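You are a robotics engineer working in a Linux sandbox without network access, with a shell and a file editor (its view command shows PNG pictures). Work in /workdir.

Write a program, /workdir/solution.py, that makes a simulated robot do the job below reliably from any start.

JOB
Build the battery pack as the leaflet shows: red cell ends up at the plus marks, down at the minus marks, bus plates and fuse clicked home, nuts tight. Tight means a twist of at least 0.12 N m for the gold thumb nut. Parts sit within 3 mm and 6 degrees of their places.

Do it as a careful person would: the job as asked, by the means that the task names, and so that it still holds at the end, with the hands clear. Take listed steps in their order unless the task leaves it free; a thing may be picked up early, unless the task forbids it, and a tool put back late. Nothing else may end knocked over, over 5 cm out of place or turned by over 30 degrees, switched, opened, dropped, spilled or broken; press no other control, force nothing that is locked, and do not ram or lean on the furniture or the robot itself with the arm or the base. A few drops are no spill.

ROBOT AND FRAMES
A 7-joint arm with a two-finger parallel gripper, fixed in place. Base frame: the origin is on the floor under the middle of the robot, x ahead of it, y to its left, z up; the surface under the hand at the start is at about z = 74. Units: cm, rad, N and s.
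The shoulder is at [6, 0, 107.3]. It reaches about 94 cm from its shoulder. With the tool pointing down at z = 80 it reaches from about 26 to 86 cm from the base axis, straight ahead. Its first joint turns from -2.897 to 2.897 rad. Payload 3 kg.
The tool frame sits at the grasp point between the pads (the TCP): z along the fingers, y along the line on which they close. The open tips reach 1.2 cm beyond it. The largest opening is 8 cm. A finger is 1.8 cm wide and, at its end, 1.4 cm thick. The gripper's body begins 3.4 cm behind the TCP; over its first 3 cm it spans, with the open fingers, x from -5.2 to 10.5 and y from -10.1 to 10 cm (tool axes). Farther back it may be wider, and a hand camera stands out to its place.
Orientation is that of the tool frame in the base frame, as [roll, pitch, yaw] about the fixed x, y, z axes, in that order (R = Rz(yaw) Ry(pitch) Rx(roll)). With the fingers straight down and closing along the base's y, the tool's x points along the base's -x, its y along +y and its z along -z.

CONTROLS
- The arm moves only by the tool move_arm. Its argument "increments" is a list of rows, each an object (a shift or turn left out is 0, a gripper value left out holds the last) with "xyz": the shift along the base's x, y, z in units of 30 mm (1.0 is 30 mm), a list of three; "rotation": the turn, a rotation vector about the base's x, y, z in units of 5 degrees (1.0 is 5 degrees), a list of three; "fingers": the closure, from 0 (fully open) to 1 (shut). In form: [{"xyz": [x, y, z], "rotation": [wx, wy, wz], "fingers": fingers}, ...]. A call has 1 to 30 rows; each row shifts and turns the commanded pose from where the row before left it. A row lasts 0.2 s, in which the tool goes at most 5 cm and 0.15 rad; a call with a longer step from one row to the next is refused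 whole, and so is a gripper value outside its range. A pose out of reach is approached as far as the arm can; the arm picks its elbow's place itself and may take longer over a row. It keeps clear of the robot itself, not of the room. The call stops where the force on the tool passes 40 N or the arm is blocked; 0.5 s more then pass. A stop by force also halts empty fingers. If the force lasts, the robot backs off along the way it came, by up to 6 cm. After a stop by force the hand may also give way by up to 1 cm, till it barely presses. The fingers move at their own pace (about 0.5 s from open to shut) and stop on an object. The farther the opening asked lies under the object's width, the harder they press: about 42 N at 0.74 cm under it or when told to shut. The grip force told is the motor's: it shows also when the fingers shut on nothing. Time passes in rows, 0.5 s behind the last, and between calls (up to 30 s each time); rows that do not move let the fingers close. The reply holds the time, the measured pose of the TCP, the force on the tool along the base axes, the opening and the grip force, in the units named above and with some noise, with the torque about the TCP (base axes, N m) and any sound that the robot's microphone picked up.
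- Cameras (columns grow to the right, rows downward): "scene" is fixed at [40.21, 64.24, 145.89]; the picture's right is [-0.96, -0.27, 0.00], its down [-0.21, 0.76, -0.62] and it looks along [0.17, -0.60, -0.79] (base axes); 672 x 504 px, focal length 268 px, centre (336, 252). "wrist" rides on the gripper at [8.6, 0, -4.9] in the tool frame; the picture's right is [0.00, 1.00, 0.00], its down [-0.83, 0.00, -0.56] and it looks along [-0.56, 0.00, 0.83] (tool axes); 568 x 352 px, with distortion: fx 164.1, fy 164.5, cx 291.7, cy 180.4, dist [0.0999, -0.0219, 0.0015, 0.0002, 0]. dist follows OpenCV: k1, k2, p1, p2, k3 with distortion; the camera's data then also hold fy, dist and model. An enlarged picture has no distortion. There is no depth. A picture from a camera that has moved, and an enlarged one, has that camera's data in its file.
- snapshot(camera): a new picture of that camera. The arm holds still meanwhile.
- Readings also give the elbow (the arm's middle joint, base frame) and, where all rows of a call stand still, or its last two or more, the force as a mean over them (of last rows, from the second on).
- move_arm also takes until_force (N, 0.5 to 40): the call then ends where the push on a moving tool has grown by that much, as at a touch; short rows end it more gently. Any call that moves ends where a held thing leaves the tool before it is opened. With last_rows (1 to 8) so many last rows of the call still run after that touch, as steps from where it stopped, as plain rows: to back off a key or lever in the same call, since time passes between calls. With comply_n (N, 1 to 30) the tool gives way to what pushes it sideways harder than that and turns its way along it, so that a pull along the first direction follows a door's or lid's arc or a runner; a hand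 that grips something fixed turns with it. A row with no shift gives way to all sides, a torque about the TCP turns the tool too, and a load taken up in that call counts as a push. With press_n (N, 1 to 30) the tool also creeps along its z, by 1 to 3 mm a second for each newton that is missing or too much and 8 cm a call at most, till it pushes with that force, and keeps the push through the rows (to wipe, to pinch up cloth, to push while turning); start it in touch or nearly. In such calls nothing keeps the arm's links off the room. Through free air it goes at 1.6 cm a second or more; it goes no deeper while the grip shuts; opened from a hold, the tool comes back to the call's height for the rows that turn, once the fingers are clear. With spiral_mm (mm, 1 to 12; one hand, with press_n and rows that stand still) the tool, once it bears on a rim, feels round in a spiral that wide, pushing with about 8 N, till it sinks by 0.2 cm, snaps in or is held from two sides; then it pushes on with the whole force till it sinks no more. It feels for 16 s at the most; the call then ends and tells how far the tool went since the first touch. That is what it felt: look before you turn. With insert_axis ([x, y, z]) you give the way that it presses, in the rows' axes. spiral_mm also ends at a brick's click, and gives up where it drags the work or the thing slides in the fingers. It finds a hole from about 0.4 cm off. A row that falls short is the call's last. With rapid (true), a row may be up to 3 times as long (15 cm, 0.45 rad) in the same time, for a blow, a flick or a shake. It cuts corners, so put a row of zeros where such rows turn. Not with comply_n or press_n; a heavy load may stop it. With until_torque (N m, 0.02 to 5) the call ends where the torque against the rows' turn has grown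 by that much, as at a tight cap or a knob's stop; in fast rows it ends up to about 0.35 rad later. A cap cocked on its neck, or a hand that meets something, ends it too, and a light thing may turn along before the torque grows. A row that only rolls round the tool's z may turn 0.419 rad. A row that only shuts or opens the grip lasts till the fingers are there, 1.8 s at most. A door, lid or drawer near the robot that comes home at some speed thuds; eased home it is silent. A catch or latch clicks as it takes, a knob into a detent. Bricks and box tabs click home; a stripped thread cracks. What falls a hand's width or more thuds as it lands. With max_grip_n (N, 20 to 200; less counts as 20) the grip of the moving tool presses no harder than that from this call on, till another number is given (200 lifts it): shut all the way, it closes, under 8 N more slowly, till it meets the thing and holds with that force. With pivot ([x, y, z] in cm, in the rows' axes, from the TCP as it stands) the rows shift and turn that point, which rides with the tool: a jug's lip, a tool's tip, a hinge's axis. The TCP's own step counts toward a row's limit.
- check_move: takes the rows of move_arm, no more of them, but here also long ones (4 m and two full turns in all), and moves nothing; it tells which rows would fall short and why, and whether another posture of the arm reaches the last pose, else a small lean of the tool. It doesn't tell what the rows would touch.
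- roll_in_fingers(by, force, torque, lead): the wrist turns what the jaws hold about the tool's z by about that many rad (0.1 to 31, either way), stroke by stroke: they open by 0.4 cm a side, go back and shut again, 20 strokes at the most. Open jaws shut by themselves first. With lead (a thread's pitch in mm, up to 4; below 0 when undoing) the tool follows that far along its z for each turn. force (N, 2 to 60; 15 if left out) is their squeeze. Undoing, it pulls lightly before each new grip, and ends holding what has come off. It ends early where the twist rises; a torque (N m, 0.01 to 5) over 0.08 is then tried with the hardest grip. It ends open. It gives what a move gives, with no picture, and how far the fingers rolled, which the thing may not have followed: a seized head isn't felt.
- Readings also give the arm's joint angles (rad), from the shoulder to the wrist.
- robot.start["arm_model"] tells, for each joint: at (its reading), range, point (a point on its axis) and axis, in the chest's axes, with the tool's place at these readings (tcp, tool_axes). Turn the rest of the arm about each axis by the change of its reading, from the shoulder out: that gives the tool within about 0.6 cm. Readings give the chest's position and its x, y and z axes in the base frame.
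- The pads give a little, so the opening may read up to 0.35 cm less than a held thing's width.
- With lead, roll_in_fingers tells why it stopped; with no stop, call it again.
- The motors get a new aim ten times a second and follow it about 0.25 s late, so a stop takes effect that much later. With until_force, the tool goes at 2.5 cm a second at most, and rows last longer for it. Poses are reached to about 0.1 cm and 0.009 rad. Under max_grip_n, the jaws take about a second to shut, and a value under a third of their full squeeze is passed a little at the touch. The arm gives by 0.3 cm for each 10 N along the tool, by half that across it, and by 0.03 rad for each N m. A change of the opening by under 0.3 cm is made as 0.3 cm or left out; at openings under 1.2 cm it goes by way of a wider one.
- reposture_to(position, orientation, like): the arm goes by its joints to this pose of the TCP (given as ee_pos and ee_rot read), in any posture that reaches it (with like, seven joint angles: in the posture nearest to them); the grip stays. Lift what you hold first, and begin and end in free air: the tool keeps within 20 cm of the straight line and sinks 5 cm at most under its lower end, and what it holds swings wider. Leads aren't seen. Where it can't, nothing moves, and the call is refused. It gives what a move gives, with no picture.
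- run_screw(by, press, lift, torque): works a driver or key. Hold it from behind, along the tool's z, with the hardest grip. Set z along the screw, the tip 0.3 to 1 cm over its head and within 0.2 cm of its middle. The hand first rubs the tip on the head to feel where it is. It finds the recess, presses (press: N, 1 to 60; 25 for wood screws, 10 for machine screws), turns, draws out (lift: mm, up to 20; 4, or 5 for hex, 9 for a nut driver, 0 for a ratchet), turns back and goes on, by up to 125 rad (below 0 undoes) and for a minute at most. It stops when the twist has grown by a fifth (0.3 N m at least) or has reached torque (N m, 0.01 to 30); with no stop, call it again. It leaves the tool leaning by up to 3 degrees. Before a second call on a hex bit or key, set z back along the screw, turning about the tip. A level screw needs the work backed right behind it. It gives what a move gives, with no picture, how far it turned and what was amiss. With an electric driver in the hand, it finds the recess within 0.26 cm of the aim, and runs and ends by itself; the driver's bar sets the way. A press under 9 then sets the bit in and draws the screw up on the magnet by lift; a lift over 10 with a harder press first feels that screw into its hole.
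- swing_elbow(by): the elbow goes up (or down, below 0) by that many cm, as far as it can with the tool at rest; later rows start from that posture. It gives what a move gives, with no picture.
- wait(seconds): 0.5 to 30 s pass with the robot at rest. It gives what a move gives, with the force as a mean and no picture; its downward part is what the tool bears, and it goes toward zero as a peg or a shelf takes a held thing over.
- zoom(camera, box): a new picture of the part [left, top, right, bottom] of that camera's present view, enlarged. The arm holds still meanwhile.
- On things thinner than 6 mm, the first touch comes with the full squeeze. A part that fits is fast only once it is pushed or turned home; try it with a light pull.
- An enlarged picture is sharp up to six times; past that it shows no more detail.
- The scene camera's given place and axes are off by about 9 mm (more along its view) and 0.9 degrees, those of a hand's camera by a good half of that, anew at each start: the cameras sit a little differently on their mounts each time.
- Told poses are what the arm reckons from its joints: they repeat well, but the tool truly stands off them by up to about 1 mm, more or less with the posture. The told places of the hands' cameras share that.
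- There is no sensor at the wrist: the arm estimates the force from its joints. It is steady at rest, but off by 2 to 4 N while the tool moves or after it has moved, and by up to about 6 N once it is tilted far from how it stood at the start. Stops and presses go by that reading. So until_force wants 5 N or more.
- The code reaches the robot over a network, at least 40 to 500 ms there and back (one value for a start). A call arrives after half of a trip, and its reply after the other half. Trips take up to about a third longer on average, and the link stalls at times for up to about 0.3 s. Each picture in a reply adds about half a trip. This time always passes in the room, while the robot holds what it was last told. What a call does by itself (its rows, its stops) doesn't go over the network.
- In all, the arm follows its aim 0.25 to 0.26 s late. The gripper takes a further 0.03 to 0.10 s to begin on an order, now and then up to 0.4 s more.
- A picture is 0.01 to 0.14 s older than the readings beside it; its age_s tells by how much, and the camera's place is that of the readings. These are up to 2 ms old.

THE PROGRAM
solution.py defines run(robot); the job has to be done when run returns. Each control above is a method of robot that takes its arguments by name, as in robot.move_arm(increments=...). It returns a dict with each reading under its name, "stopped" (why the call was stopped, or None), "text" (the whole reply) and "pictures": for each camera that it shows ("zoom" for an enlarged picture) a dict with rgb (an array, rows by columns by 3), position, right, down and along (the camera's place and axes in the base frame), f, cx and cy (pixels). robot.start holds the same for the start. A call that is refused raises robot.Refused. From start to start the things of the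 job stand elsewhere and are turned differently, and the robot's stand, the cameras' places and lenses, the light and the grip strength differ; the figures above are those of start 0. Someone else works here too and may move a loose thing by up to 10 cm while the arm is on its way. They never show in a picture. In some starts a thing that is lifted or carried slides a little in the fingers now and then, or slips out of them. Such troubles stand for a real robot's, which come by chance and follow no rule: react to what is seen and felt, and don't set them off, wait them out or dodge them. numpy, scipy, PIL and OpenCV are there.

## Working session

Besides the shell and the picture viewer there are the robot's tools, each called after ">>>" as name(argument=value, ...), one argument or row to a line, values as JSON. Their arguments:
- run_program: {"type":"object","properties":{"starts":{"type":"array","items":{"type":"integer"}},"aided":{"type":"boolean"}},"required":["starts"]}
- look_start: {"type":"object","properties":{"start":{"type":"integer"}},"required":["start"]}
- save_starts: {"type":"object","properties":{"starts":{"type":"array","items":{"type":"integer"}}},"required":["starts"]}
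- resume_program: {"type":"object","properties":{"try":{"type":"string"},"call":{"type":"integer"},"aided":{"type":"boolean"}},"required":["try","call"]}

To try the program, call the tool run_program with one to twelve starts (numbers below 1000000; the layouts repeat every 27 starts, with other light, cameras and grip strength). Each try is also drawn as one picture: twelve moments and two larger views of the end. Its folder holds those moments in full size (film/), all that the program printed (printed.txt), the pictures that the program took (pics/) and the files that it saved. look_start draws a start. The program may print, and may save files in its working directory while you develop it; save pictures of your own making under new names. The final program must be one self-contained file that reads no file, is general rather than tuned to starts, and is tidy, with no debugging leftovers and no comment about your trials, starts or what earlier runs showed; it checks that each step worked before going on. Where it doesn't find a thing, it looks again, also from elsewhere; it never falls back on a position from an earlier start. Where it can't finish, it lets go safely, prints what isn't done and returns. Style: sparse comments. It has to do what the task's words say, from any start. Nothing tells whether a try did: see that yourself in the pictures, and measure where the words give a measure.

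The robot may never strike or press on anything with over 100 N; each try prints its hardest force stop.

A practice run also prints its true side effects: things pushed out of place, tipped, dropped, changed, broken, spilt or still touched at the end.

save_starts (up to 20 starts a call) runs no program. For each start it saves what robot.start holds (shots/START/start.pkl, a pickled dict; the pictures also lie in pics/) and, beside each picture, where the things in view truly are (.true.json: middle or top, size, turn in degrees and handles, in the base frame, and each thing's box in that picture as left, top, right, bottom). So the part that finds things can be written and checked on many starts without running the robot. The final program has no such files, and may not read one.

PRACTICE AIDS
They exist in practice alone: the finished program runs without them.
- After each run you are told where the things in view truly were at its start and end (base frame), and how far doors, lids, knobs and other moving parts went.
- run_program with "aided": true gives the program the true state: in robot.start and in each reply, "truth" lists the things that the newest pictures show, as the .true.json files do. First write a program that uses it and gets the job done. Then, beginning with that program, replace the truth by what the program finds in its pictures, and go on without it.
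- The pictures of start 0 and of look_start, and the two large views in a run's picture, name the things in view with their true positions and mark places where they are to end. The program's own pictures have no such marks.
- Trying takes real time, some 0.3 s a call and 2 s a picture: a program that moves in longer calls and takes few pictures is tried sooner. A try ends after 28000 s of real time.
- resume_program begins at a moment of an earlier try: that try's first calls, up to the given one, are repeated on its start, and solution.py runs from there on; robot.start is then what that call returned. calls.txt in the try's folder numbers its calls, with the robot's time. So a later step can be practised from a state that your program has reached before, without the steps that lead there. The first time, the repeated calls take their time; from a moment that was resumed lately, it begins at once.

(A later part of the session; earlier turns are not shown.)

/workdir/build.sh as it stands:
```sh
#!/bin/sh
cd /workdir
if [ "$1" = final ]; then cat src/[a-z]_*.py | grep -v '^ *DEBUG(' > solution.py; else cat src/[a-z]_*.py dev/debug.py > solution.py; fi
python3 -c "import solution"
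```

```bash
cd /workdir; sed -n 1,380p src/f_job.py
```

```text
# ---------------------------------------------------------------- the job

SEARCH_BOX, SURVEY_BOX = (100, 0, 480, 235), (112, 4, 472, 226)
STOCK = {CELL: 8, SPACER: 1, PLATE: 2, LID: 1, NUT: 2, FUSE: 1}
# The heights at which a part may land on the pack, by what went in last.
DECKS = {HOLDER: (RIM_Z,), CELL: (RIM_Z, 7.9), SPACER: (7.9, 8.45), PLATE: (8.1,),
         LID: (9.58, FUSE_Z), NUT: (9.58, FUSE_Z)}


@dataclass(eq=False)
class Slot:
    """A place in the pack, in the holder's frame."""
    name: str
    shape: Shape
    T: np.ndarray
    entry: float            # how far above its seat the part first meets the pack
    setbacks: int = 0
    tried: bool = False
    clicks: int = 0         # those heard before the part went in
    tight: bool = False
    done: bool = False


def slots():
    """The places of the pack in the leaflet's order."""
    result = []
    for red_up in (True, False):
        for x, y in product(COLUMNS[not red_up::2], (1.25, -1.25)):
            T = shift(x, y, CELL_Z + 3.5) @ spin(x=0 if red_up else PI)
            result.append(Slot(f"red-{'up' if red_up else 'down'} cell at ({x}, {y})", CELL, T, RIM_Z - CELL_Z))
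    result.append(Slot("spacer", SPACER, shift(z=SPACER_Z), POST_Z - SPACER_Z))
    result += [Slot(f"bus plate {k + 1}", PLATE, shift(x, 0, PLATE_Z), 0.6) for k, x in enumerate(PEGS)]
    result.append(Slot("lid", LID, shift(z=LID_Z), POST_Z - LID_Z))
    result += [Slot(f"nut {k + 1}", NUT, shift(x, 0, NUT_Z), POST_Z - NUT_Z) for k, x in enumerate(POSTS)]
    result.append(Slot("fuse", FUSE, shift(SOCKET, 0, FUSE_Z), 1.25))
    return result


def faces(thing, T):
    """Whether a thing stands the same way up as the pose."""
    return thing.T[:3, 2] @ T[:3, 2] > 0.8


class Job:
    def __init__(self, robot):
        self.arm = Arm(robot)
        self.lens = robot.start["pictures"]["wrist"]
        self.mount = np.eye(4)
        self.wood = None
        self.holder = None
        self.slots = slots()
        self.fixtures, self.loose = [], []
        self.spots = []
        self.held = None        # the shape and grasp of what is in the fingers
        self.stale = True

    # -- what is known

    @property
    def bench(self):
        return self.holder.T[2, 3]

    def seat(self, slot):
        return self.holder.T @ slot.T

    def pack(self):
        return [self.holder] + [Thing(s.shape, self.seat(s)) for s in self.slots if s.done]

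    def things(self, without=None):
        return [t for t in self.pack() + self.fixtures + self.loose if t is not without]

    def neighbours(self, thing):
        return [t for t in self.things(thing) if t.shape.colours and apart(t.T, thing.T) < 22]

    def room(self, without=None):
        return Room(self.holder.T[:3, 3], self.things(without))

    def hand(self):
        return fingers(self.arm.T, self.arm.opening)

    def in_hand(self):
        shape, grasp = self.held
        return Thing(shape, self.arm.T @ grasp.held)

    # -- moving about

    def route(self, start, goal, room, held):
        load = np.zeros((0, 3))
        if held:
            load = place(held[1].held, np.vstack([skin(s, 0.7) for s in held[0].solids]))
        return room.route(start, goal, self.arm.opening, load)

    def travel(self, goal, room=None):
        room = room or self.room()
        route = self.route(self.arm.T, goal, room, self.held)
        if route and not self.arm.reaches(route):
            self.arm.straighten()
            route = self.route(self.arm.T, goal, room, self.held)
        if route is None:
            raise Setback("no free way for the hand")
        self.arm.travel(route, 3.0 if self.held else 4.0)

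    # -- looking

    def view(self, box):
        view = View(self.arm.picture(box), self.wood, self.mount)
        view.explain(self.hand())
        return view

    def zoom(self, points, pad):
        """An enlarged picture of some points and what is round them."""
        q = place(inv(self.arm.T @ CAMERA @ self.mount), points)
        q = (q[:, None] + level(ring(0, 0, pad, 8), 0)).reshape(-1, 3)
        xy = q[:, :2] / np.maximum(q[:, 2:], 1)
        r2 = np.minimum((xy ** 2).sum(1, keepdims=True), 2.5)
        k1, k2 = self.lens["dist"][:2]
        uv = xy * (1 + k1 * r2 + k2 * r2 ** 2) * self.lens["f"] + (self.lens["cx"], self.lens["cy"])
        size = np.array(self.lens["rgb"].shape[1::-1])
        half = size * np.clip((np.ptp(uv, axis=0) / size).max(), 1 / 5, 0.75) / 2
        middle = np.clip((uv.min(0) + uv.max(0)) / 2, half, size - half)
        return self.view(np.r_[middle - half, middle + half])

    def look_at(self, thing, like, others, distance):
        """Goes to a pose, turned much like a given one, with a clear view of a thing."""
        room = self.room()
        points = thing.middle + 0.8 * (thing.corners - thing.middle)
        points = points[points[:, 2] > thing.middle[2] - 0.5]
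        options = []
        for yaw, lean, far in product(np.arange(12) * PI / 6, (0, -0.3, -0.55, 0.3), (distance, distance + 5)):
            T = tool(thing.middle, heading(-like[:2, 0]) + yaw, lean) @ shift(0.8, 0, -far)
            eye = place(T, CAMERA[:3, 3])
            steep = np.arctan2(norm((eye - thing.middle)[:2]), eye[2] - thing.middle[2])
            cost = strain(T) + norm(rotvec(T @ inv(like))) + 12 * max(0.4 - steep, 0) + 0.1 * far
            if cost < np.inf:
                options.append((cost, T, eye))
        best = (np.inf, None)
        for cost, T, eye in sorted(options, key=lambda o: o[0]):
            if cost < best[0] and room.cost(T, 8, 8) < np.inf:
                best = min(best, (cost + 8 * hidden(points, eye, others, 0.1).mean(), T), key=lambda b: b[0])
        if best[1] is None:
            raise Setback(f"no place to look at the {thing.shape.name} from")
        self.travel(best[1], room)
        return self.zoom(thing.corners, 1.5)

    def find_holder(self):
        """Sweeps the bench for the holder, then calibrates the camera on it."""
        arm = self.arm
        scene = arm.robot.start["pictures"]["scene"]
        ahead = scene["position"] + scene["along"] * (BENCH_Z - scene["position"][2]) / scene["along"][2]
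        first = heading(ahead[:2] - SHOULDER[:2])
        for radius, turn in product((46, 58, 52), (0, 0.6, -0.6, 1.2, -1.2, 1.8, -1.8)):
            try:
                if abs(first + turn) < 2 and self.spot_holder(from_polar((radius, first + turn, HIGH, 0, 0, 0))):
                    return True
            except Setback as setback:
                print(setback)
                arm.straighten()
        return False

    def spot_holder(self, T):
        self.arm.grip(8)
        self.glide(T)
        picture = self.arm.picture(SEARCH_BOX)
        self.wood = wood_colour(picture["rgb"])
        if self.wood is None:
            return False
        self.holder = find_holder(View(picture, self.wood, self.mount), BENCH_Z)
        return self.holder is not None and self.calibrate()

    def glide(self, goal):
        """A move well above the bench."""
        a, b = to_polar(self.arm.T), to_polar(goal)
        across = [from_polar(np.r_[p[:2], max(a[2], b[2]), p[3:]]) for p in np.linspace(a, b, 12)]
        self.arm.travel([self.arm.T, *across, goal], 4.0)

    def calibrate(self):
        views = []
        ahead = heading(self.holder.T[:2, 3] - SHOULDER[:2])
        for turn, side in ((0, 7), (0, -7), (-1.4, 0), (1.57, 0), (3.0, 0)):
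            T = tool(self.holder.T[:3, 3] + 19 * UP, ahead + turn) @ shift(y=side)
            self.glide(T)
            views.append(self.zoom(place(self.holder.T, level(rect(0, 0, 7, 2.7), 4)), 3.5))
        result = calibrate(self.holder, views)
        if result is None:
            return False
        mount, holder, jig = result
        red = plus_columns(holder, views) > 0.3
        if red[1]:
            holder.T, red = holder.T @ spin(z=PI), red[::-1]
        if list(red) != [True, False, True, False]:
            return False
        self.mount, self.holder, self.fixtures = mount, holder, [jig]
        self.wood = np.median([w for w in (self.wood, *(v.wood for v in views)) if w is not None], axis=0)
        self.touch_post()
        return True

    def touch_post(self):
        """Ties the heights that the camera sees to those that the fingers feel."""
        arm = self.arm
        tip = place(self.holder.T, (POSTS[0], 0, POST_Z))
        arm.grip(0)
        self.glide(tool(tip + (TIP + 2) * UP, heading(tip[:2] - SHOULDER[:2])) @ shift(y=0.5))
        if arm.lower(tip[2] + TIP - 1.5, 6, 0.15):
            error = arm.T[2, 3] + 0.03 - TIP - tip[2]
            DEBUG("touch", error)
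            self.mount = inv(CAMERA) @ shift(z=-error) @ CAMERA @ self.mount
            for thing in (self.holder, *self.fixtures):
                thing.T = shift(z=error) @ thing.T
        arm.rise(4)

    def survey(self, wide=False):
        """Finds all that is not yet in the pack."""
        centre = self.holder.T[:3, 3]
        ahead = self.holder.T[:3, 1] * np.sign(self.holder.T[:2, 1] @ (centre - SHOULDER)[:2])
        frame = pose(centre, (0, 0, heading(ahead)))
        sides = (-45, -27, -9, 9, 27, 45) if wide else (-27, -9, 9, 27)
        if self.arm.twisted:
            self.arm.straighten()
        self.arm.grip(8)
        views = []
        for k, u in enumerate((-15, -3, 9)):
            for v in sides[::(-1) ** k]:
                for back in range(0, 30, 3):
                    T = tool(place(frame, (u - back, v, 23 + 2 * wide)), heading(ahead) + 0.3 * wide)
                    if strain(T) < np.inf:
                        self.travel(T)
                        views.append(self.view(SURVEY_BOX))
                        break
        self.read_survey(views, frame, wide)

    def read_survey(self, views, frame, wide):
        ahead = frame[:3, 0]
        grid = bench_grid(frame, (-28, 36), (-58, 58) if wide else (-44, 44), 0.35)
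        bare = np.uint8(sum(v.colours(grid) == WOOD for v in views) > 1)
        shut = np.zeros(grid.shape[:2], np.uint8)
        blobs = backdrop(views, grid, (grid - frame[:3, 3]) @ ahead > 16)
        self.fixtures = [t for t in self.fixtures if t.shape in (JIG, TRAY, STAND) or not blobs]
        for blob in blobs:
            foot = cv2.convexHull(grid[blob][:, :2].astype(np.float32))[:, 0]
            top = [level(foot + 15 * ahead[:2] + s * frame[:2, 1], self.bench + 30) for s in (-3, 3)]
            wall = Solid(np.vstack([level(foot, self.bench), level(foot, self.bench + 1), *top]))
            self.fixtures.append(Thing(Shape("leaflet", [wall], [], []), np.eye(4)))
            cv2.fillConvexPoly(shut, cv2.convexHull(np.argwhere(blob)[:, ::-1].astype(np.int32)), 1)
        shut = cv2.dilate(shut, np.ones((7, 5))) > 0
        self.loose = []
        for thing, view in product(self.things(), views):
            if thing.shape.colours:
                view.explain(thing, thing.shape.colours + [RED] * (thing is self.holder))
        deck = bench_grid(self.holder.T, (-7, 7), (-3.5, 3.5), 0.35)
        decks = [(deck + (height - 0.4) * UP, None) for height in DECKS[self.pack()[-1].shape]]
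        for group in ((TRAY,), (CELL,), (LID,), (PLATE, FUSE), (SPACER,), (STAND,), (NUT,), (FUSE,)):
            self.seek(group, views, [(grid, shut)] + decks * (group[0] in STOCK))
        clear = cv2.distanceTransform(np.pad(bare, 1), cv2.DIST_L2, 5)[1:-1, 1:-1] * 0.35
        self.spots = [(grid[i, j], clear[i, j]) for i, j in np.argwhere(clear > 3.5) if i % 9 == 0 and j % 9 == 0]
        self.stale = False
        DEBUG("survey", self, views)

    def missing(self, shape):
        return STOCK.get(shape, 1) - sum(t.shape is shape for t in self.things())

    def seek(self, shapes, views, grids):
        known = [t for t in self.things() if t.shape.colours]
        for thing in detect({shape: self.missing(shape) for shape in shapes}, views, grids, known):
            (self.loose if thing.shape in STOCK else self.fixtures).append(thing)

    def relook(self, thing, like):
        """Checks from close by that a loose thing is where it was, and refines its pose."""
        self.arm.grip(8)
        others = self.neighbours(thing)
        view = self.look_at(thing, like, others, 9 + 0.8 * thing.shape.radius)
        for other in others:
            view.explain(other, other.shape.colours)
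        others.append(self.hand())
        guesses = [colour_search(thing, [view], (0.8, 0.8, 0, 0, 0, 0.15)), thing]
        if thing.shape is NUT:
            grid = bench_grid(shift(*thing.middle[:2], self.bench), (-3, 3), (-3, 3), 0.2)
            guesses += [t for t, _ in candidates(NUT, [view], grid, 1, others)]

        def refit(guess):
            return refine(guess, [view], resting_spread(guess), others, reaches=(12, 8, 6, 4, 3, 2))

        jitter = np.sign(resting_spread(thing)) * (0.5, 0.5, 0, 0, 0, 0.1)
        fitted, support = retried(max(map(refit, guesses), key=support_of), 0.72, pose(thing.middle), jitter, refit)
        DEBUG("relook", view, fitted, support, colour_merit(fitted, [view]), thing, others)
        if support < 0.45 or colour_merit(fitted, [view]) <= 0:
            raise Setback(f"the {thing.shape.name} is no longer where it was seen")
        thing.T = fitted.T

    def still_there(self, thing):
        """A last look at a thing from just above it."""
        view = self.zoom(thing.corners, 0.7)
        others = [self.hand()] + self.neighbours(thing)
        if len(view.edge_samples(thing, others)) < 25:
            return True
        fitted, support = refine(thing, [view], resting_spread(thing), others, reaches=(16, 10, 6, 4, 3, 2))
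        DEBUG("near", view, fitted, support, colours_agree(thing, view, others), thing, others)
        return apart(fitted.T, thing.T) < 0.4 and support > (0.35 if colours_agree(thing, view, others) else 0.5)

    def measure_held(self):
        """Finds how the part really sits in the fingers."""
        shape, grasp = self.held
        T, thing = self.arm.T, self.in_hand()
        if abs(self.arm.opening - grasp.width + 0.08) > 0.4:
            raise Setback(f"the {shape.name} is not properly in the fingers")
        view = self.zoom(thing.corners, 0.7)
        others = [self.hand()] + self.neighbours(thing)
        points, colours = probes_of(thing)
        shown = (colours != AROUND) & (view.colours(points) != KNOWN) & ~hidden(points, view.eye, others[1:], 0.1)
        # A part that slides does so downward, or it swings about the line between the pads.
        frame = pose(T[:3, 3], (0, 0, heading(T[:2, 1]) - PI / 2))
        guesses = [thing]
        for reach in (0, 0.6) if shown.any() else ():
            step = hunt(lambda P, s: EVIDENCE[colours[shown], view.colours(P)].sum(1) - 3 * abs(s).sum(1),
                        points[shown], frame, (reach, 0, 0.9, 0, 0.35, 0))
            guesses.append(Thing(shape, moved(thing.T, frame, step)))
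        wide, fits = (20, 14, 9, 6, 4, 3, 2), []
        long = shape in (SPACER, LID)

        def refit(guess, reaches=wide, across=0.02, twist=0.005 * long):
            return refine(guess, [view], (across, 0.01, 0.1, twist, 0.02, twist), others, frame, reaches)

        for guess, reaches, across in product(guesses, (wide[3:], wide), (0, 0.02)):
            fit = refit(guess, reaches, across)
            strayed = 0 if long else abs((fit[0].middle - thing.middle) @ frame[:3, 0])
            fits.append((fit, fit[1] - min(1.5 * strayed, 0.2) - 0.03 * (guess is not thing)))
        fitted, support = retried(max(fits, key=support_of)[0], 0.6, frame, (0.3, 0, 0.4, 0, 0.3, 0), refit)
        refit_freely = partial(refit, twist=0.02)
        twisted = retried(refit_freely(fitted), 0.6, frame, (0.3, 0, 0.4, 0.1, 0.3, 0.1), refit_freely)
        if twisted[1] > support + 0.1:
            fitted, support = twisted
        if shape is FUSE:
            # Seen face on, its depth shows poorly; the grasp tells it better unless it has slid.
            kept = refine(thing, [view], (0.05, 0, 0.1, 0, 0.02, 0), others, thing.T, wide[2:])
            if kept[1] > max(support - 0.22, 0.55):
                fitted, support = kept
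        DEBUG("held", view, fitted, support, T, grasp, others)
        if support > 0.55:
            grasp.held = inv(T) @ fitted.T
        return support > 0.55

    def view_pack(self, turn):
        """A picture of the pack from one side, and what may hide it there."""
        self.arm.grip(8)
        azimuth = heading(self.holder.T[:2, 3] - SHOULDER[:2])
        across = self.holder.T[:3, 1] * np.sign(np.cos(heading(self.holder.T[:2, 1]) - azimuth))
        self.travel(tool(place(self.holder.T, (0, 0, 19)), heading(across) + turn) @ shift(x=1.5))
        view = self.zoom(place(self.holder.T, np.vstack([level(rect(0, 0, 7, 2.7), z) for z in (2, 12)])), 0.8)
        return view, [self.hand()] + [t for t in self.loose if apart(t.T, self.holder.T) < 15]

    def inspect(self, slot):
        """Looks at the pack and updates its pose. Returns the slot's part, if it is there."""
        for turn in (0, 0.9, -0.9):
            view, others = self.view_pack(turn)
            pack = Thing(joined(self.pack(), self.holder.T), self.holder.T)
            part = Thing(slot.shape, self.seat(slot))
            pack, support = refine(pack, [view], (0.1, 0.1, 0, 0, 0, 0.02), others + [part])
            DEBUG("pack", view, pack, support, self.holder, others)
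            if support > 0.5:
                self.holder.T = pack.T
            others += self.pack()
            seat, fits = self.seat(slot), []
            if slot.shape is CELL:
                foot = pose(seat[:3, 3] - 3.5 * UP)
                play = (0.01, 0.01, 0, 0.02, 0.02, 0)
                fits.append(refine(Thing(CELL, seat), [view], play, others, foot, (9, 6, 4, 3, 2)))
            else:
                play = (0.01, 0.01, 0.2, 0.01, 0.01, 0.02 * (slot.shape.fold > 0))
                for height in np.arange(0, slot.entry + 0.1, 0.3):
                    fits.append(refine(Thing(slot.shape, shift(z=height) @ seat), [view], play, others))
            fits = [(t, s) for t, s in fits if apart(t.T, seat) < 0.3 and colours_agree(t, view, others)] or fits[:1]
            found, support = max(fits, key=lambda fit: fit[1] - 0.03 * (fit[0].T - seat)[2, 3])
            DEBUG("part", view, found, support, (found.T - seat)[:3, 3], others, colours_agree(found, view, others))
            if support > 0.6 and apart(found.T, seat) < 0.3 and colours_agree(found, view, others):
                return found
        return None

    # -- handling
```

```bash
cd /workdir; sed -n 380,760p src/f_job.py
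```

```text
    def goals(self, slot):
        """Poses at which the slot's part may be let go, with their costs."""
        goals = [(T, 0) for T in turned(self.seat(slot), slot.shape.fold)]
        if slot.shape is CELL:
            goals += [(shift(z=1.85) @ T, 3) for T, _ in goals]
        if slot.shape is FUSE:
            goals += [(shift(z=0.45) @ T, 1) for T, _ in goals]
        if slot.shape is NUT:
            goals = [(shift(z=0.45) @ T, 0) for T, _ in goals]
        return goals

    def open_spots(self, thing):
        """A few places on bare bench with room for a thing and the hand, with their costs."""
        scored = []
        for spot, clear in self.spots:
            gaps = [norm((t.corners - spot)[:, :2], axis=1).min() for t in self.things(thing)]
            gap = min(clear + 2, *gaps) - thing.shape.radius * (thing.shape is not CELL)
            radius, away = (norm((spot - p)[:2]) for p in (SHOULDER, self.holder.T[:3, 3]))
            if gap > 3 and clear > thing.shape.radius:
                cost = 0.35 * max(11 - gap, 0) + 0.12 * max(abs(radius - 54) - 10, 0) + 0.12 * max(away - 28, 0)
                scored.append((cost + 0.03 * norm(spot - thing.middle) + RANDOM.uniform(0, 0.5), spot))
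        chosen = []
        for cost, spot in sorted(scored, key=lambda s: s[0]):
            if len(chosen) < 4 and all(norm(spot - other) > 10 for _, other in chosen):
                chosen.append((cost, spot))
        return chosen

    def resting_places(self, thing, rest, wanted):
        """Poses on bare bench for a thing, with their costs."""
        square = heading(self.holder.T[:2, 0])
        upright = abs(rest[2, 2]) > 0.5
        round_ = thing.shape.fold == 0
        tips = (0, -0.33, 0.33) if thing.shape is NUT else (0,)
        goals = [(pose(spot + 1.5 * abs(tip) * UP, (0, 0, square + k * PI / 6)) @ spin(y=tip) @ rest,
                  cost + 6 * abs(tip) + (0 if upright and round_ else 0.7 * (k % 3 > 0)))
                 for (cost, spot), k, tip in product(self.open_spots(thing), range(12), tips)]
        if upright:
            return goals
        # A thing on its side will be fetched with the fingers leaning steeply toward its foot.
        room, sign = self.room(thing), -1 if wanted[2, 2] < -0.5 else 1
        result = []
        for T, cost in goals:
            fetch = tool((*place(T, (0, 0, 1.4 * sign))[:2], self.bench + 1.75), heading(sign * T[:2, 2]), 0.82)
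            cost += 2 * room.cost(fetch, 2.1, 4.2)
            result += [(rolled, cost) for rolled in turned(T, thing.shape.fold) if cost < np.inf]
        return result

    def choose(self, thing, goals, room, limit):
        """The best grasp (of those that cost less than the limit) and landing that the arm can really reach."""
        choices = [grasp for grasp in grasps(thing, room) if grasp.cost < limit]
        for cost, grasp, T, goal in plans(choices, goals, room)[:8]:
            there = self.route(self.arm.T, grasp.T, room, None)
            onward = self.route(grasp.T, T, room, (thing.shape, grasp))
            if there and onward and all(map(self.arm.reaches, (there, there[:-2:6] + there[-2:] + onward[1:]))):
                return cost, grasp, T, goal
        return None

    def pick(self, thing, goals, limit=np.inf):
        """Picks a thing up for one of the goals; returns that goal."""
        arm, room = self.arm, self.room(thing)
        if arm.twisted:
            arm.straighten()
        plan = self.choose(thing, goals, room, limit)
        for _ in range(2):
            if plan:
                self.relook(thing, plan[1].T)
                plan = self.choose(thing, goals, room, limit + 1)
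            if plan is None:
                return None
            _, grasp, _, goal = plan
            DEBUG("plan", thing, plan)
            near = shift(z=max(thing.corners[:, 2].max() - grasp.T[2, 3] + TIP + 0.3, 0) + 0.7) @ grasp.T
            arm.grip(grasp.opening)
            self.travel(near, room)
            arm.settle(near, 0.1)
            if self.still_there(thing):
                break
            arm.rise(3)
        else:
            raise Setback(f"the {thing.shape.name} is not between the fingers")
        if not arm.descend(grasp.T[2, 3]):
            raise Setback(f"the fingers met something above the {thing.shape.name}")
        if arm.state["stopped"]:
            arm.rise(0.1)
        now = arm.T
        # Squeezed hard, the tips of the fuse's blades would lodge in a pad.
        arm.grip(grasp.width - 0.2 if thing.shape is FUSE and grasp.width > 3 else 0)
        self.loose.remove(thing)
        if not grasp.width - 0.5 < arm.opening < grasp.span + 0.3:
            arm.grip(grasp.opening)
            raise Setback(f"the fingers did not close on the {thing.shape.name}")
        if arm.opening > grasp.width + 0.2:
            grasp.width, grasp.held = arm.opening + 0.08, inv(grasp.T) @ thing.T
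        grasp.held = inv(grasp.T) @ shift(z=grasp.T[2, 3] - now[2, 3]) @ grasp.T @ grasp.held
        self.held = thing.shape, grasp
        arm.rise(2.2, 0.8)
        self.measure_held()
        return goal

    def line_up(self, goal, height, room):
        """Brings the held part to a height over its goal, and corrects for how it sits."""
        arm, (shape, grasp) = self.arm, self.held
        hover = max(height + 0.8, np.ptp(place(goal, shape.corners)[:, 2]) + 0.8)
        T = goal @ inv(grasp.held)
        for _ in range(3):
            self.travel(shift(z=hover) @ T, room)
            before = self.in_hand().corners
            if not self.measure_held():
                raise Setback(f"can't make out the {shape.name} in the fingers")
            T = goal @ inv(grasp.held)
            if room.cost(shift(z=height) @ T, grasp.width, grasp.width) == np.inf:
                raise Setback(f"the {shape.name} has turned too far in the fingers")
            if abs(self.in_hand().corners - before).max() < 0.5:
                break
        arm.settle(shift(z=hover) @ T, 0.1)
        if not arm.descend(T[2, 3] + height):
            raise Setback(f"something is in the way of the {shape.name}")
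        arm.settle(shift(z=height) @ T)
        return T

    def let_go(self, rise=3.0):
        self.arm.grip(self.held[1].width + RELEASE)
        self.held = None
        self.arm.rise(rise, 1.2)

    def put_down(self, goal):
        shape, room = self.held[0], self.room()
        T = self.line_up(goal, 1.0, room)
        if not self.arm.lower(T[2, 3] - 0.5, 6, 0.25) or self.arm.T[2, 3] > T[2, 3] + 0.6:
            raise Setback(f"the {shape.name} did not come to rest as expected")
        self.arm.rise(0.05)
        thing = Thing(shape, goal)
        self.let_go(max(thing.corners[:, 2].max() - T[2, 3], 0) + 2.5)
        self.loose.append(thing)
        self.stale |= shape is NUT or not self.still_there(thing)

    def move_aside(self, thing, wanted):
        """Puts a thing on bare bench: the wanted way up if it can, else as it is or on its side."""
        rests = sorted(thing.shape.rests, key=lambda rest: abs(rest[2, 2] - wanted[2, 2]))
        for rest in rests[:2]:
            goal = self.pick(thing, self.resting_places(thing, rest, wanted))
            if goal is not None:
                self.put_down(goal)
                return True
        return False

    def blockers(self, thing):
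        """The fewest loose things that stand in the way of grasping a thing."""
        centre = self.holder.T[:3, 3]
        rooms = [(t, Room(centre, [t])) for t in self.neighbours(thing) if t in self.loose]
        options = [(grasp.cost, [t for t, room in rooms if room.cost(grasp.T, grasp.width, grasp.opening) == np.inf])
                   for grasp in grasps(thing, Room(centre, self.pack() + self.fixtures))[:40]]
        return min(options, key=lambda o: o[0] + 3 * len(o[1]), default=(0, []))[1]

    def free(self, thing, wanted, depth=2):
        """Moves a thing aside, or else one that is in the way of it."""
        if self.move_aside(thing, wanted):
            return True
        return depth > 0 and any(self.free(t, t.T, depth - 1) for t in self.blockers(thing))

    def insert(self, slot, goal):
        """Lowers the held part into its place; feels for the way in where it meets a rim."""
        arm = self.arm
        short = goal[2, 3] - self.seat(slot)[2, 3]
        enough = {CELL: slot.entry - 0.6, PLATE: 0.3, NUT: 0.68, FUSE: 0.8}.get(slot.shape, 0.35)
        slot.tried, slot.clicks = True, arm.clicks
        for _ in range(4):
            T = self.line_up(goal, slot.entry - short + 0.6, self.room())
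            seat = T[2, 3] - short
            arm.lower(T[2, 3] if short and slot.shape is not NUT else seat - 0.4, 8, 0.25)
            if arm.T[2, 3] - seat > enough:
                DEBUG("blocked", arm.T[2, 3] - seat)
                arm.feel(10, 3)
                if arm.T[2, 3] - seat > enough:
                    arm.lower(T[2, 3], 12, 0.25)
            least = 0.25 if slot.shape is FUSE and not self.fast(slot) else -0.5
            if least < arm.T[2, 3] - seat <= enough and apart(arm.T, T) < 0.5:
                break
            arm.rise(seat + slot.entry + 0.6 - arm.T[2, 3], 1.0)
        else:
            raise Setback(f"the {slot.shape.name} does not go in")
        DEBUG("in", arm.T[2, 3] - seat)
        if slot.shape is NUT:
            return self.tighten(slot)
        if slot.shape in (PLATE, FUSE) and not short:
            arm.lower(seat - 2, 27, 0.1)
            DEBUG("pressed", arm.T[2, 3] - seat)
            arm.rise(0.05)
        self.let_go()

    def over(self, slot, height):
        """The best upright pose of the hand over a slot."""
        room, seat = self.room(), self.seat(slot)
        poses = [tool(seat[:3, 3] + height * UP, heading(seat[:2, 0]) + k * PI / 2) for k in range(4)]
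        return min(poses, key=lambda T: room.cost(T, self.arm.opening, self.arm.opening) + abs(to_polar(T)[3] - 0.5))

    def press_home(self, slot, force):
        arm = self.arm
        top = slot.shape.corners[:, 2].max() + TIP
        T = self.over(slot, top + slot.entry + 1)
        self.travel(shift(z=1.5) @ T)
        arm.grip(0)
        arm.settle(T, 0.1)
        arm.lower(self.seat(slot)[2, 3] + top - 2.5, force if slot.shape in (PLATE, FUSE) else 15, 0.1)
        DEBUG("pressed home", arm.T[2, 3] - self.seat(slot)[2, 3] - top)
        arm.rise(3)

    def tighten(self, slot):
        arm = self.arm
        T = self.over(slot, 0.5 + 0.3 + TIP)
        if not self.held or tilt(arm.T @ DOWN) > 0.03:
            if self.held:
                self.let_go(2)
            arm.grip(3)
            self.travel(shift(z=2) @ T)
            arm.settle(shift(z=2) @ T)
            arm.lower(T[2, 3])
        self.held = None
        for _ in range(5):
            arm.call("roll_in_fingers", by=31, force=15, torque=0.2, lead=0.8)
            text = arm.state["text"]
            if "rose to the torque" in text or "hold nothing" in text:
                break
        DEBUG("tight", arm.T[2, 3] - self.seat(slot)[2, 3] - TIP)
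        arm.grip(3)
        arm.rise(3)
        slot.tight = "rose to the torque" in text

    def fast(self, slot):
        """Whether the slot's part has clicked home or is tight, if it is of a kind that must."""
        return self.arm.clicks > slot.clicks if slot.shape in (PLATE, FUSE) else slot.tight or slot.shape is not NUT

    def finish(self, slot):
        """Checks that the slot's part is in its place, and makes it fast where it is not yet."""
        for force in (23, 28, 33, None):
            part = self.inspect(slot)
            if part is None:
                return False
            height = (part.T - self.seat(slot))[2, 3]
            slot.done = height < 0.27 and self.fast(slot)
            if slot.done:
                return True
            if force and slot.shape is NUT:
                self.tighten(slot)
            elif force:
                self.press_home(slot, force)
        if slot.shape is NUT or self.arm.clicks > slot.clicks:
            raise Setback("it does not go home")
        slot.tried = False
        self.loose.append(part)
        return True

    def fill(self, slot, attempt):
        """One go at a slot: fetches a part for it and fits it, or makes one fit to be fetched."""
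        if slot.tried and self.finish(slot):
            return
        slot.tried = slot.tight = False
        if self.stale:
            self.survey(wide=slot.setbacks % 3 == 2)
        seat = self.seat(slot)
        if self.missing(slot.shape) and not any(t.shape is slot.shape and faces(t, seat) for t in self.loose):
            self.survey(wide=True)
        for thing in self.loose:
            if thing.shape is not slot.shape and self.on_pack(thing) and self.free(thing, np.eye(4)):
                return
        parts = sorted((t for t in self.loose if t.shape is slot.shape), key=lambda t: apart(t.T, seat))
        if not parts:
            raise Setback(f"no {slot.shape.name} in sight")
        ready = [t for t in parts if faces(t, seat) or slot.shape is not CELL]
        if self.on_pack(parts[0]):
            parts, ready = parts[:1], [t for t in ready if t is parts[0]]
        for thing in ready:
            goal = self.pick(thing, self.goals(slot), 4.5 if slot.shape is FUSE and attempt == 0 else ROUGH)
            if goal is not None:
                self.insert(slot, goal)
                if not self.finish(slot):
                    raise Setback("it is not in its place")
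                return
        for thing in ready + sorted((t for t in parts if t not in ready), key=standing):
            if self.free(thing, seat):
                return
        raise Setback(f"no way to take hold of a {slot.shape.name}")

    def on_pack(self, thing):
        return (abs(place(inv(self.holder.T), thing.middle)[:2]) < (7, 3.5)).all()

    def set_aside(self):
        """Sets what is in the fingers down on bare bench."""
        arm, thing, room = self.arm, self.in_hand(), self.room()
        arm.rise(max(self.bench + 12 - thing.corners[:, 2].min(), 0.5))
        rests = sorted(thing.shape.rests, key=lambda rest: abs(rest[2, 2] - thing.T[2, 2]))
        for rest in rests[:2]:
            for _, T, _ in landings(self.held[1], self.resting_places(thing, rest, rest), room)[:5]:
                route = self.route(arm.T, shift(z=1.5) @ T, room, self.held)
                if route and arm.reaches(route):
                    return arm.travel(route, 3.0)

    def recover(self):
        """Gets the hand empty and clear after a setback."""
        arm = self.arm
        for step in (self.set_aside, lambda: arm.lower(self.bench)):
            if self.held and arm.opening > 0.4:
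                with suppress(Setback):
                    step()
        self.stale, self.held = True, None
        with suppress(Setback):
            arm.grip(arm.opening + RELEASE)
            arm.rise(max(self.bench + 16 - arm.T[2, 3], 1))

    def cornered(self, thing):
        """Whether a part will be hard to fetch once the pack has grown."""
        k = max(k for k, slot in enumerate(self.slots) if slot.shape is thing.shape)
        pack = [self.holder] + [Thing(s.shape, self.seat(s)) for s in self.slots[:k]]
        later = [t for t in self.loose if t.shape is not CELL and t is not thing
                 and any(t.shape is s.shape for s in self.slots[k:])]
        choices = grasps(thing, Room(self.holder.T[:3, 3], pack + self.fixtures + later))
        return not choices or choices[0].cost > 6

    def make_ready(self, thing):
        """Stands up a lying cell or moves a part out of a tight corner; tells whether it moved anything."""
        if thing.shape is not CELL:
            return self.cornered(thing) and self.free(thing, thing.T)
        red_up = sum(t.shape is CELL and t.T[2, 2] > 0.8 for t in self.loose) < 4
        return not standing(thing) and self.free(thing, spin(x=0 if red_up else PI), 2 * self.cornered(thing))

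    def prepare(self):
        """Sorts the parts out while the holder is still low."""
        for _ in range(12):
            try:
                if self.stale:
                    self.survey()
                if not any(self.make_ready(thing) for thing in list(self.loose)):
                    return
            except Setback as setback:
                print(setback)
                self.recover()

    def assemble(self):
        for slot in self.slots:
            DEBUG("slot", self, slot)
            for attempt in range(25):
                try:
                    if not slot.done and slot.setbacks < 9:
                        self.fill(slot, attempt)
                except Setback as setback:
                    print(f"{slot.name}: {setback}")
                    slot.setbacks += 1
                    self.recover()
            if not slot.done:
                return


def run(robot):
    job = Job(robot)
    if job.find_holder():
        job.prepare()
        job.assemble()
    left = [slot.name for slot in job.slots if not slot.done]
    print("Not done: " + "; ".join(left) if left else "The pack is built.")
```

```bash
cd /workdir; ls dev/resume.txt dev/drop.txt 2>&1; ./build.sh; cat dev/t_sup.py; ls runs | tail -20; nproc
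```

```text
ls: cannot access 'dev/resume.txt': No such file or directory
ls: cannot access 'dev/drop.txt': No such file or directory
import sys; sys.path.insert(0,'/workdir/dev')
from ld import *
import re
from t_det import truth
print=S._b.print
S.print=lambda *a:None
def first(run):
    t=float(re.search(r'^\[(\d+)\] survey',open(f'/workdir/runs/{run}/log.txt').read(),re.M).group(1))
    j=load(run,0); j.fixtures=j.fixtures[:1]
    for s in j.slots: s.done=False
    return j,t
if __name__=='__main__':
  orig=S.fit_resting
  for d in sorted(sum((glob.glob(f'/workdir/runs/{a}*') for a in sys.argv[1:]),[])):
    run=d.split('/')[-1]; sup={}
    def fr(*a):
        r=orig(*a); sup[id(r[0])]=r; return r
    S.fit_resting=fr
    try: j,t=first(run)
    except Exception as e: print(run,e); continue
    t0=time.time(); resurvey(j,run,t); tr=truth(int(run.split('start')[1])%27)
    miss={s.name:j.missing(s) for s in (*STOCK,TRAY,STAND) if j.missing(s)}
    far=[(t.shape.name,t.middle.round(1).tolist()) for t in j.loose if min([norm(t.middle-x['centre']) for x in tr if t.shape.name.split()[-1] in x['name']]+[9])>.35]
    low=[(t.shape.name,round(sup[id(t)][1],2)) for t in j.loose+j.fixtures if id(t) in sup and sup[id(t)][1]<0.75]
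    bad=sorted([(round(s,2),t.shape.name) for t,s in sup.values() if s>0.4 and all(norm(t.middle-o.middle)>3 for o in j.things())],reverse=True)[:3]
    print(run,f'{time.time()-t0:.0f}s miss',miss,'far',far,'low',low,'false',bad,flush=True)
020_start38
021_start37
022_start39
022_start54
022_start55
022_start57
022_start64
022_start65
023_start55
024_start55
025_start54
026_start57
027_start14
027_start15
027_start16
027_start17
027_start18
027_start19
027_start20
028_start18
2
```

>>> run_program(
  starts=[18],
)

```text
start 18: the program ran to its end; ended at 1123 s after 572 calls; force stops 0; side effects: none; picture: runs/029_start18/film.png
truly, at the start (base frame, cm): lithium cell middle [16.8, 62.4, 77.5], turned -107.0 degrees; lithium cell middle [31.5, 58.0, 77.9], turned 135.0 degrees; lithium cell middle [28.1, 61.4, 77.9], turned 135.0 degrees; lithium cell middle [28.1, 54.6, 77.9], turned 135.0 degrees; lithium cell middle [23.8, 70.6, 77.5], turned -136.0 degrees; lithium cell middle [51.3, 54.9, 77.5], turned 140.0 degrees; lithium cell middle [31.5, 64.8, 77.9], turned 135.0 degrees; lithium cell middle [38.3, 64.8, 77.9], turned 135.0 degrees; grey cell spacer middle [45.9, 19.1, 75.0], turned 2.0 degrees; blue pack lid middle [62.8, 32.8, 75.7], turned -48.0 degrees; copper bus plate middle [46.6, 61.1, 74.6], turned 138.0 degrees; copper bus plate middle [46.0, 49.9, 74.6], turned -114.0 degrees; gold thumb nut middle [54.5, 45.4, 74.6], turned -79.0 degrees; gold thumb nut middle [54.2, 52.1, 74.6], turned -19.0 degrees; orange fuse middle [63.8, 41.9, 75.9], turned -45.0 degrees
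truly, at the end (base frame, cm): lithium cell middle [41.7, 42.7, 78.4], turned 179.0 degrees; lithium cell middle [38.1, 46.2, 78.4], turned 124.0 degrees; lithium cell middle [43.5, 40.9, 78.4], turned 165.0 degrees; lithium cell middle [39.9, 44.4, 78.4], turned 122.0 degrees; grey cell spacer middle [41.7, 44.4, 81.6], turned 135.0 degrees; blue pack lid middle [41.7, 44.5, 83.5], turned -45.0 degrees; gold thumb nut middle [37.3, 48.9, 84.1], turned -96.0 degrees; gold thumb nut middle [46.1, 40.1, 84.1], turned -64.0 degrees; orange fuse middle [41.0, 45.2, 85.3], turned -45.0 degrees; cell holder middle [41.7, 44.5, 79.4], turned -45.0 degrees; battery pack leaflet middle [59.7, 69.4, 87.3], turned -42.0 degrees
[585] nut 1: the nut is no longer where it was seen
[1123] The pack is built.
```

```bash
cd /workdir; cat dev/o.sh; dev/o.sh 029 2>&1 | tail -30; grep -n -i "fuse" runs/029_start18/log.txt | tail -20; tail -30 runs/029_start18/log.txt
```

```text
#!/bin/sh
python3 /workdir/dev/odd.py "$@" | sed -E "s/'the tool went since the first touch: (\[[^]]*\])'.*/went \1/; s/, fuse stand//; s/ yaw [-0-9.]+//; s/; the commanded pose.*//; s/, 'stopped: the twist at the wrist rose to the torque asked for'/ TIGHT/" | cut -c1-190
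== 029_start18
[76] survey d001 [jig, leaflet, tray] cell:8 lid:1 bus plate:2 fuse:1 spacer:1 nut:2
[557] blocked 1.33
   [560] z 83.49 w 5.26 F [-0.4, -2.8, -0.6] [went [-0.04, -0.03, -1.3]
[580] near d063 nut [54.16, 52.17, 74.04] tilt 0.0 d [0.0, 0.0, 0.0] sup 0.00 col 0.00
[585] relook d064 nut [54.16, 52.17, 74.04] tilt 0.0 d [0.0, 0.0, 0.0] sup 0.00 col 0.00
!!! nut 1: the nut is no longer where it was seen
[623] survey d065 [jig, tray, leaflet] fuse:1 nut:2
   [1083] z 85.01 w 2.57 F [0.1, -0.7, -1.1] ['fingers rolled: 6.074', 'strokes: 9' TIGHT]
[1107] held d079 d [0.0, 0.0, -0.05] [-0.0, -0.0, 0.0] sup 0.55
!!! The pack is built.
3:[76] survey d001 holder [41.66, 44.59, 74.04] yaw -45.0 tilt 0.0 mount [-0.33, 0.16, -0.33] ['jig', 'leaflet', 'tray', 'fuse stand'] ['cell[51.3, 54.9, 77.5]t0', 'cell[38.3, 64.8, 77.9]t180', 'cell[23.7, 70.7, 77.5]t0', 'cell[28.1, 54.6, 78.0]t180', 'cell[16.8, 62.5, 77.5]t0', 'cell[31.4, 58.0, 78.0]t0', 'cell[28.1, 61.4, 77.9]t180', 'cell[31.5, 64.8, 77.9]t180', 'lid[62.7, 32.8, 75.7]t0', 'bus plate[46.6, 61.1, 74.6]t0', 'bus plate[45.9, 49.9, 74.6]t0', 'fuse[63.7, 41.9, 75.9]t0', 'spacer[45.8, 19.2, 75.0]t0', 'nut[54.1, 52.1, 74.6]t0', 'nut[54.5, 45.4, 74.6]t0']
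133:[623] survey d065 holder [41.67, 44.67, 74.04] yaw -45.0 tilt 0.0 mount [-0.33, 0.16, -0.33] ['jig', 'tray', 'fuse stand', 'leaflet'] ['fuse[63.7, 41.9, 75.9]t0', 'nut[59.1, 49.4, 74.6]t0', 'nut[54.5, 45.4, 74.6]t0']
161:[1090] slot 14 fuse [0.7, 0.2, 0.2, 2.2, -0.1, 0.7, 0.2] t 1089.7
162:[1095] relook d076 fuse [63.79, 41.93, 75.54] yaw 135.0 tilt 0.0 d [0.05, 0.05, 0.0] sup 0.95 col 0.73
164:[1098] near d077 fuse [63.8, 41.97, 75.54] yaw 135.6 tilt 0.0 d [0.01, 0.04, 0.0] sup 0.74 col 1.00
[849] tight 0.4
[859] pack d [0.11, 0.04, 0.0] -0.2 sup 0.90
[859] part d070 [-0.02, -0.0, 0.03] sup 0.92 tilt 0.3 True
[859] slot 13 nut 2 [1.3, 0.2, -0.4, 2.2, 0.1, 0.7, 0.0] t 858.9
[864] relook d071 nut [59.15, 49.44, 74.04] yaw 0.0 tilt 0.0 d [0.02, 0.07, 0.0] sup 0.94 col 1.34
[864] plan cost 0.2/0.8 w 1.64 open 2.9 [59.2, 49.4, 75.4] turn 32 lean -0 -> [46.1, 40.2, 85.4] turn 30 lean -0
[868] near d072 nut [59.21, 49.56, 74.04] yaw 0.0 tilt 0.0 d [0.06, 0.12, 0.0] sup 0.78 col 1.00
[873] held d073 d [0.0, 0.07, -0.08] [-0.0, 1.0, 0.0] sup 0.95
[878] held d074 d [0.0, -0.0, -0.03] [0.0, 0.4, -0.0] sup 0.82
   [882] z 85.28 w 1.56 F [0.6, -1.1, -0.3] ['touch']
[882] in 0.48
   [941] z 85.18 w 2.59 F [0.3, -1.2, -1.4] ['fingers rolled: 18.675', 'strokes: 7']
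   [1009] z 85.02 w 2.59 F [0.1, -0.7, -2.2] ['fingers rolled: 18.85', 'strokes: 7']
   [1083] z 85.01 w 2.57 F [0.1, -0.7, -1.1] ['fingers rolled: 6.074', 'strokes: 9', 'stopped: the twist at the wrist rose to the torque asked for']
[1083] tight 0.2
[1090] pack d [-0.03, -0.15, 0.0] 0.13 sup 0.88
[1090] part d075 [-0.0, -0.03, 0.04] sup 0.95 tilt 2.7 True
[1090] slot 14 fuse [0.7, 0.2, 0.2, 2.2, -0.1, 0.7, 0.2] t 1089.7
[1095] relook d076 fuse [63.79, 41.93, 75.54] yaw 135.0 tilt 0.0 d [0.05, 0.05, 0.0] sup 0.95 col 0.73
[1095] plan cost 0.0/0.1 w 2.86 open 4.2 [63.8, 41.9, 77.5] turn 9 lean -0 -> [40.9, 45.2, 86.9] turn -7 lean -0
[1098] near d077 fuse [63.8, 41.97, 75.54] yaw 135.6 tilt 0.0 d [0.01, 0.04, 0.0] sup 0.74 col 1.00
[1103] held d078 d [-0.0, 0.06, -0.04] [-0.4, 0.0, 0.0] sup 0.73
[1107] held d079 d [0.0, 0.0, -0.05] [-0.0, -0.0, 0.0] sup 0.55
   [1112] z 87.56 w 2.86 F [0.5, -3.0, -2.6] ['touch']
[1112] in 0.74
   [1117] z 86.81 w 2.86 F [1.5, -0.8, 1.4] ['heard: snap', 'touch']
[1117] pressed -0.01
[1123] pack d [-0.0, -0.0, 0.0] -0.07 sup 0.89
[1123] part d080 [-0.1, -0.06, 0.05] sup 0.92 tilt 1.9 True
!!! The pack is built.
```

View /workdir/runs/029_start18/film.png

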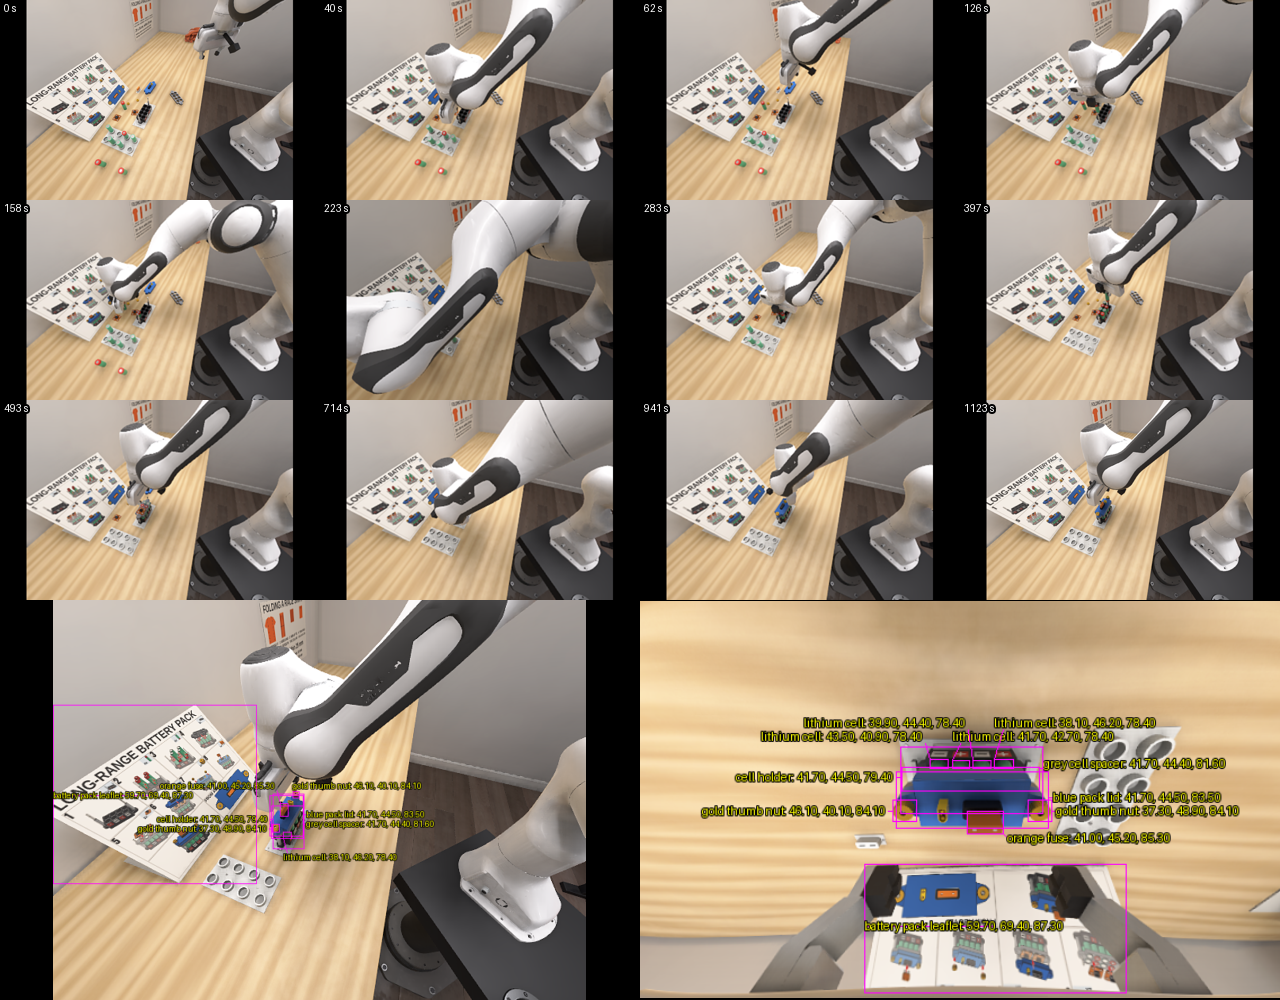

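```bash
cd /workdir; ls runs/029_start18 | head -20; ls runs/029_start18 | grep -E "d07[6-9]|d080"; cat mont.py; grep -h -B1 -A3 "plan.* w 2.86" runs/0{16,17,18,19,20,22}*/log.txt | grep held | awk '{print $NF}' | sort -n | tr '\n' ' '
```

```text
calls.txt
d001_survey.jpg
d002_relook.jpg
d003_near.jpg
d004_held.jpg
d005_held.jpg
d006_part.jpg
d007_relook.jpg
d008_near.jpg
d009_held.jpg
d010_held.jpg
d011_part.jpg
d012_relook.jpg
d013_near.jpg
d014_held.jpg
d015_held.jpg
d016_part.jpg
d017_relook.jpg
d018_near.jpg
d019_held.jpg
d076_relook.jpg
d077_near.jpg
d078_held.jpg
d079_held.jpg
d080_part.jpg
import sys,cv2,numpy as np
def mont(files,out,cols=2,scale=1.0,rot=False):
    ims=[cv2.imread(f) if isinstance(f,str) else f for f in files]
    if rot: ims=[i[::-1,::-1].copy() for i in ims]
    ims=[cv2.resize(i,None,fx=scale,fy=scale,interpolation=cv2.INTER_AREA if scale<1 else cv2.INTER_CUBIC) for i in ims]
    h=max(i.shape[0] for i in ims);w=max(i.shape[1] for i in ims)
    rows=(len(ims)+cols-1)//cols
    M=np.zeros((rows*h,cols*w,3),np.uint8)
    for k,i in enumerate(ims):
        M[k//cols*h:k//cols*h+i.shape[0],k%cols*w:k%cols*w+i.shape[1]]=i
        if isinstance(files[k],str): cv2.putText(M,files[k].split('/')[-1][:-4],(k%cols*w+3,k//cols*h+12),0,0.4,(0,255,255),1)
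    cv2.imwrite(out,M)
if __name__=='__main__':
    mont(sys.argv[4:],sys.argv[1],int(sys.argv[2]),abs(float(sys.argv[3])),float(sys.argv[3])<0)
one'] 0.37 0.40 0.60 0.60 0.61 0.63 0.63 0.64 0.64 0.65 0.66 0.66 0.67 0.68 0.68 0.69 0.69 0.70 0.70 0.70 0.70 0.71 0.71 0.71 0.72 0.72 0.72 0.73 0.74 0.75 0.75 0.75 0.75 0.75 0.75 0.76 0.76 0.76 0.76 0.77 0.77 0.78 0.78 0.78 0.78 0.78 0.79 0.80 0.80 0.80 0.81 0.81 0.81 0.81 0.82 0.82 0.82 0.83 0.83 0.83 0.83 0.84 0.84 0.84 0.85 0.85 0.85 0.86 0.86 0.86 0.86 0.87 0.87 0.87 0.87 0.87 0.88 0.88 0.90 0.90 0.90 0.91 0.93 0.93 0.93 0.93 0.93 0.93 0.94 0.94 0.95 0.97 1.00 
```

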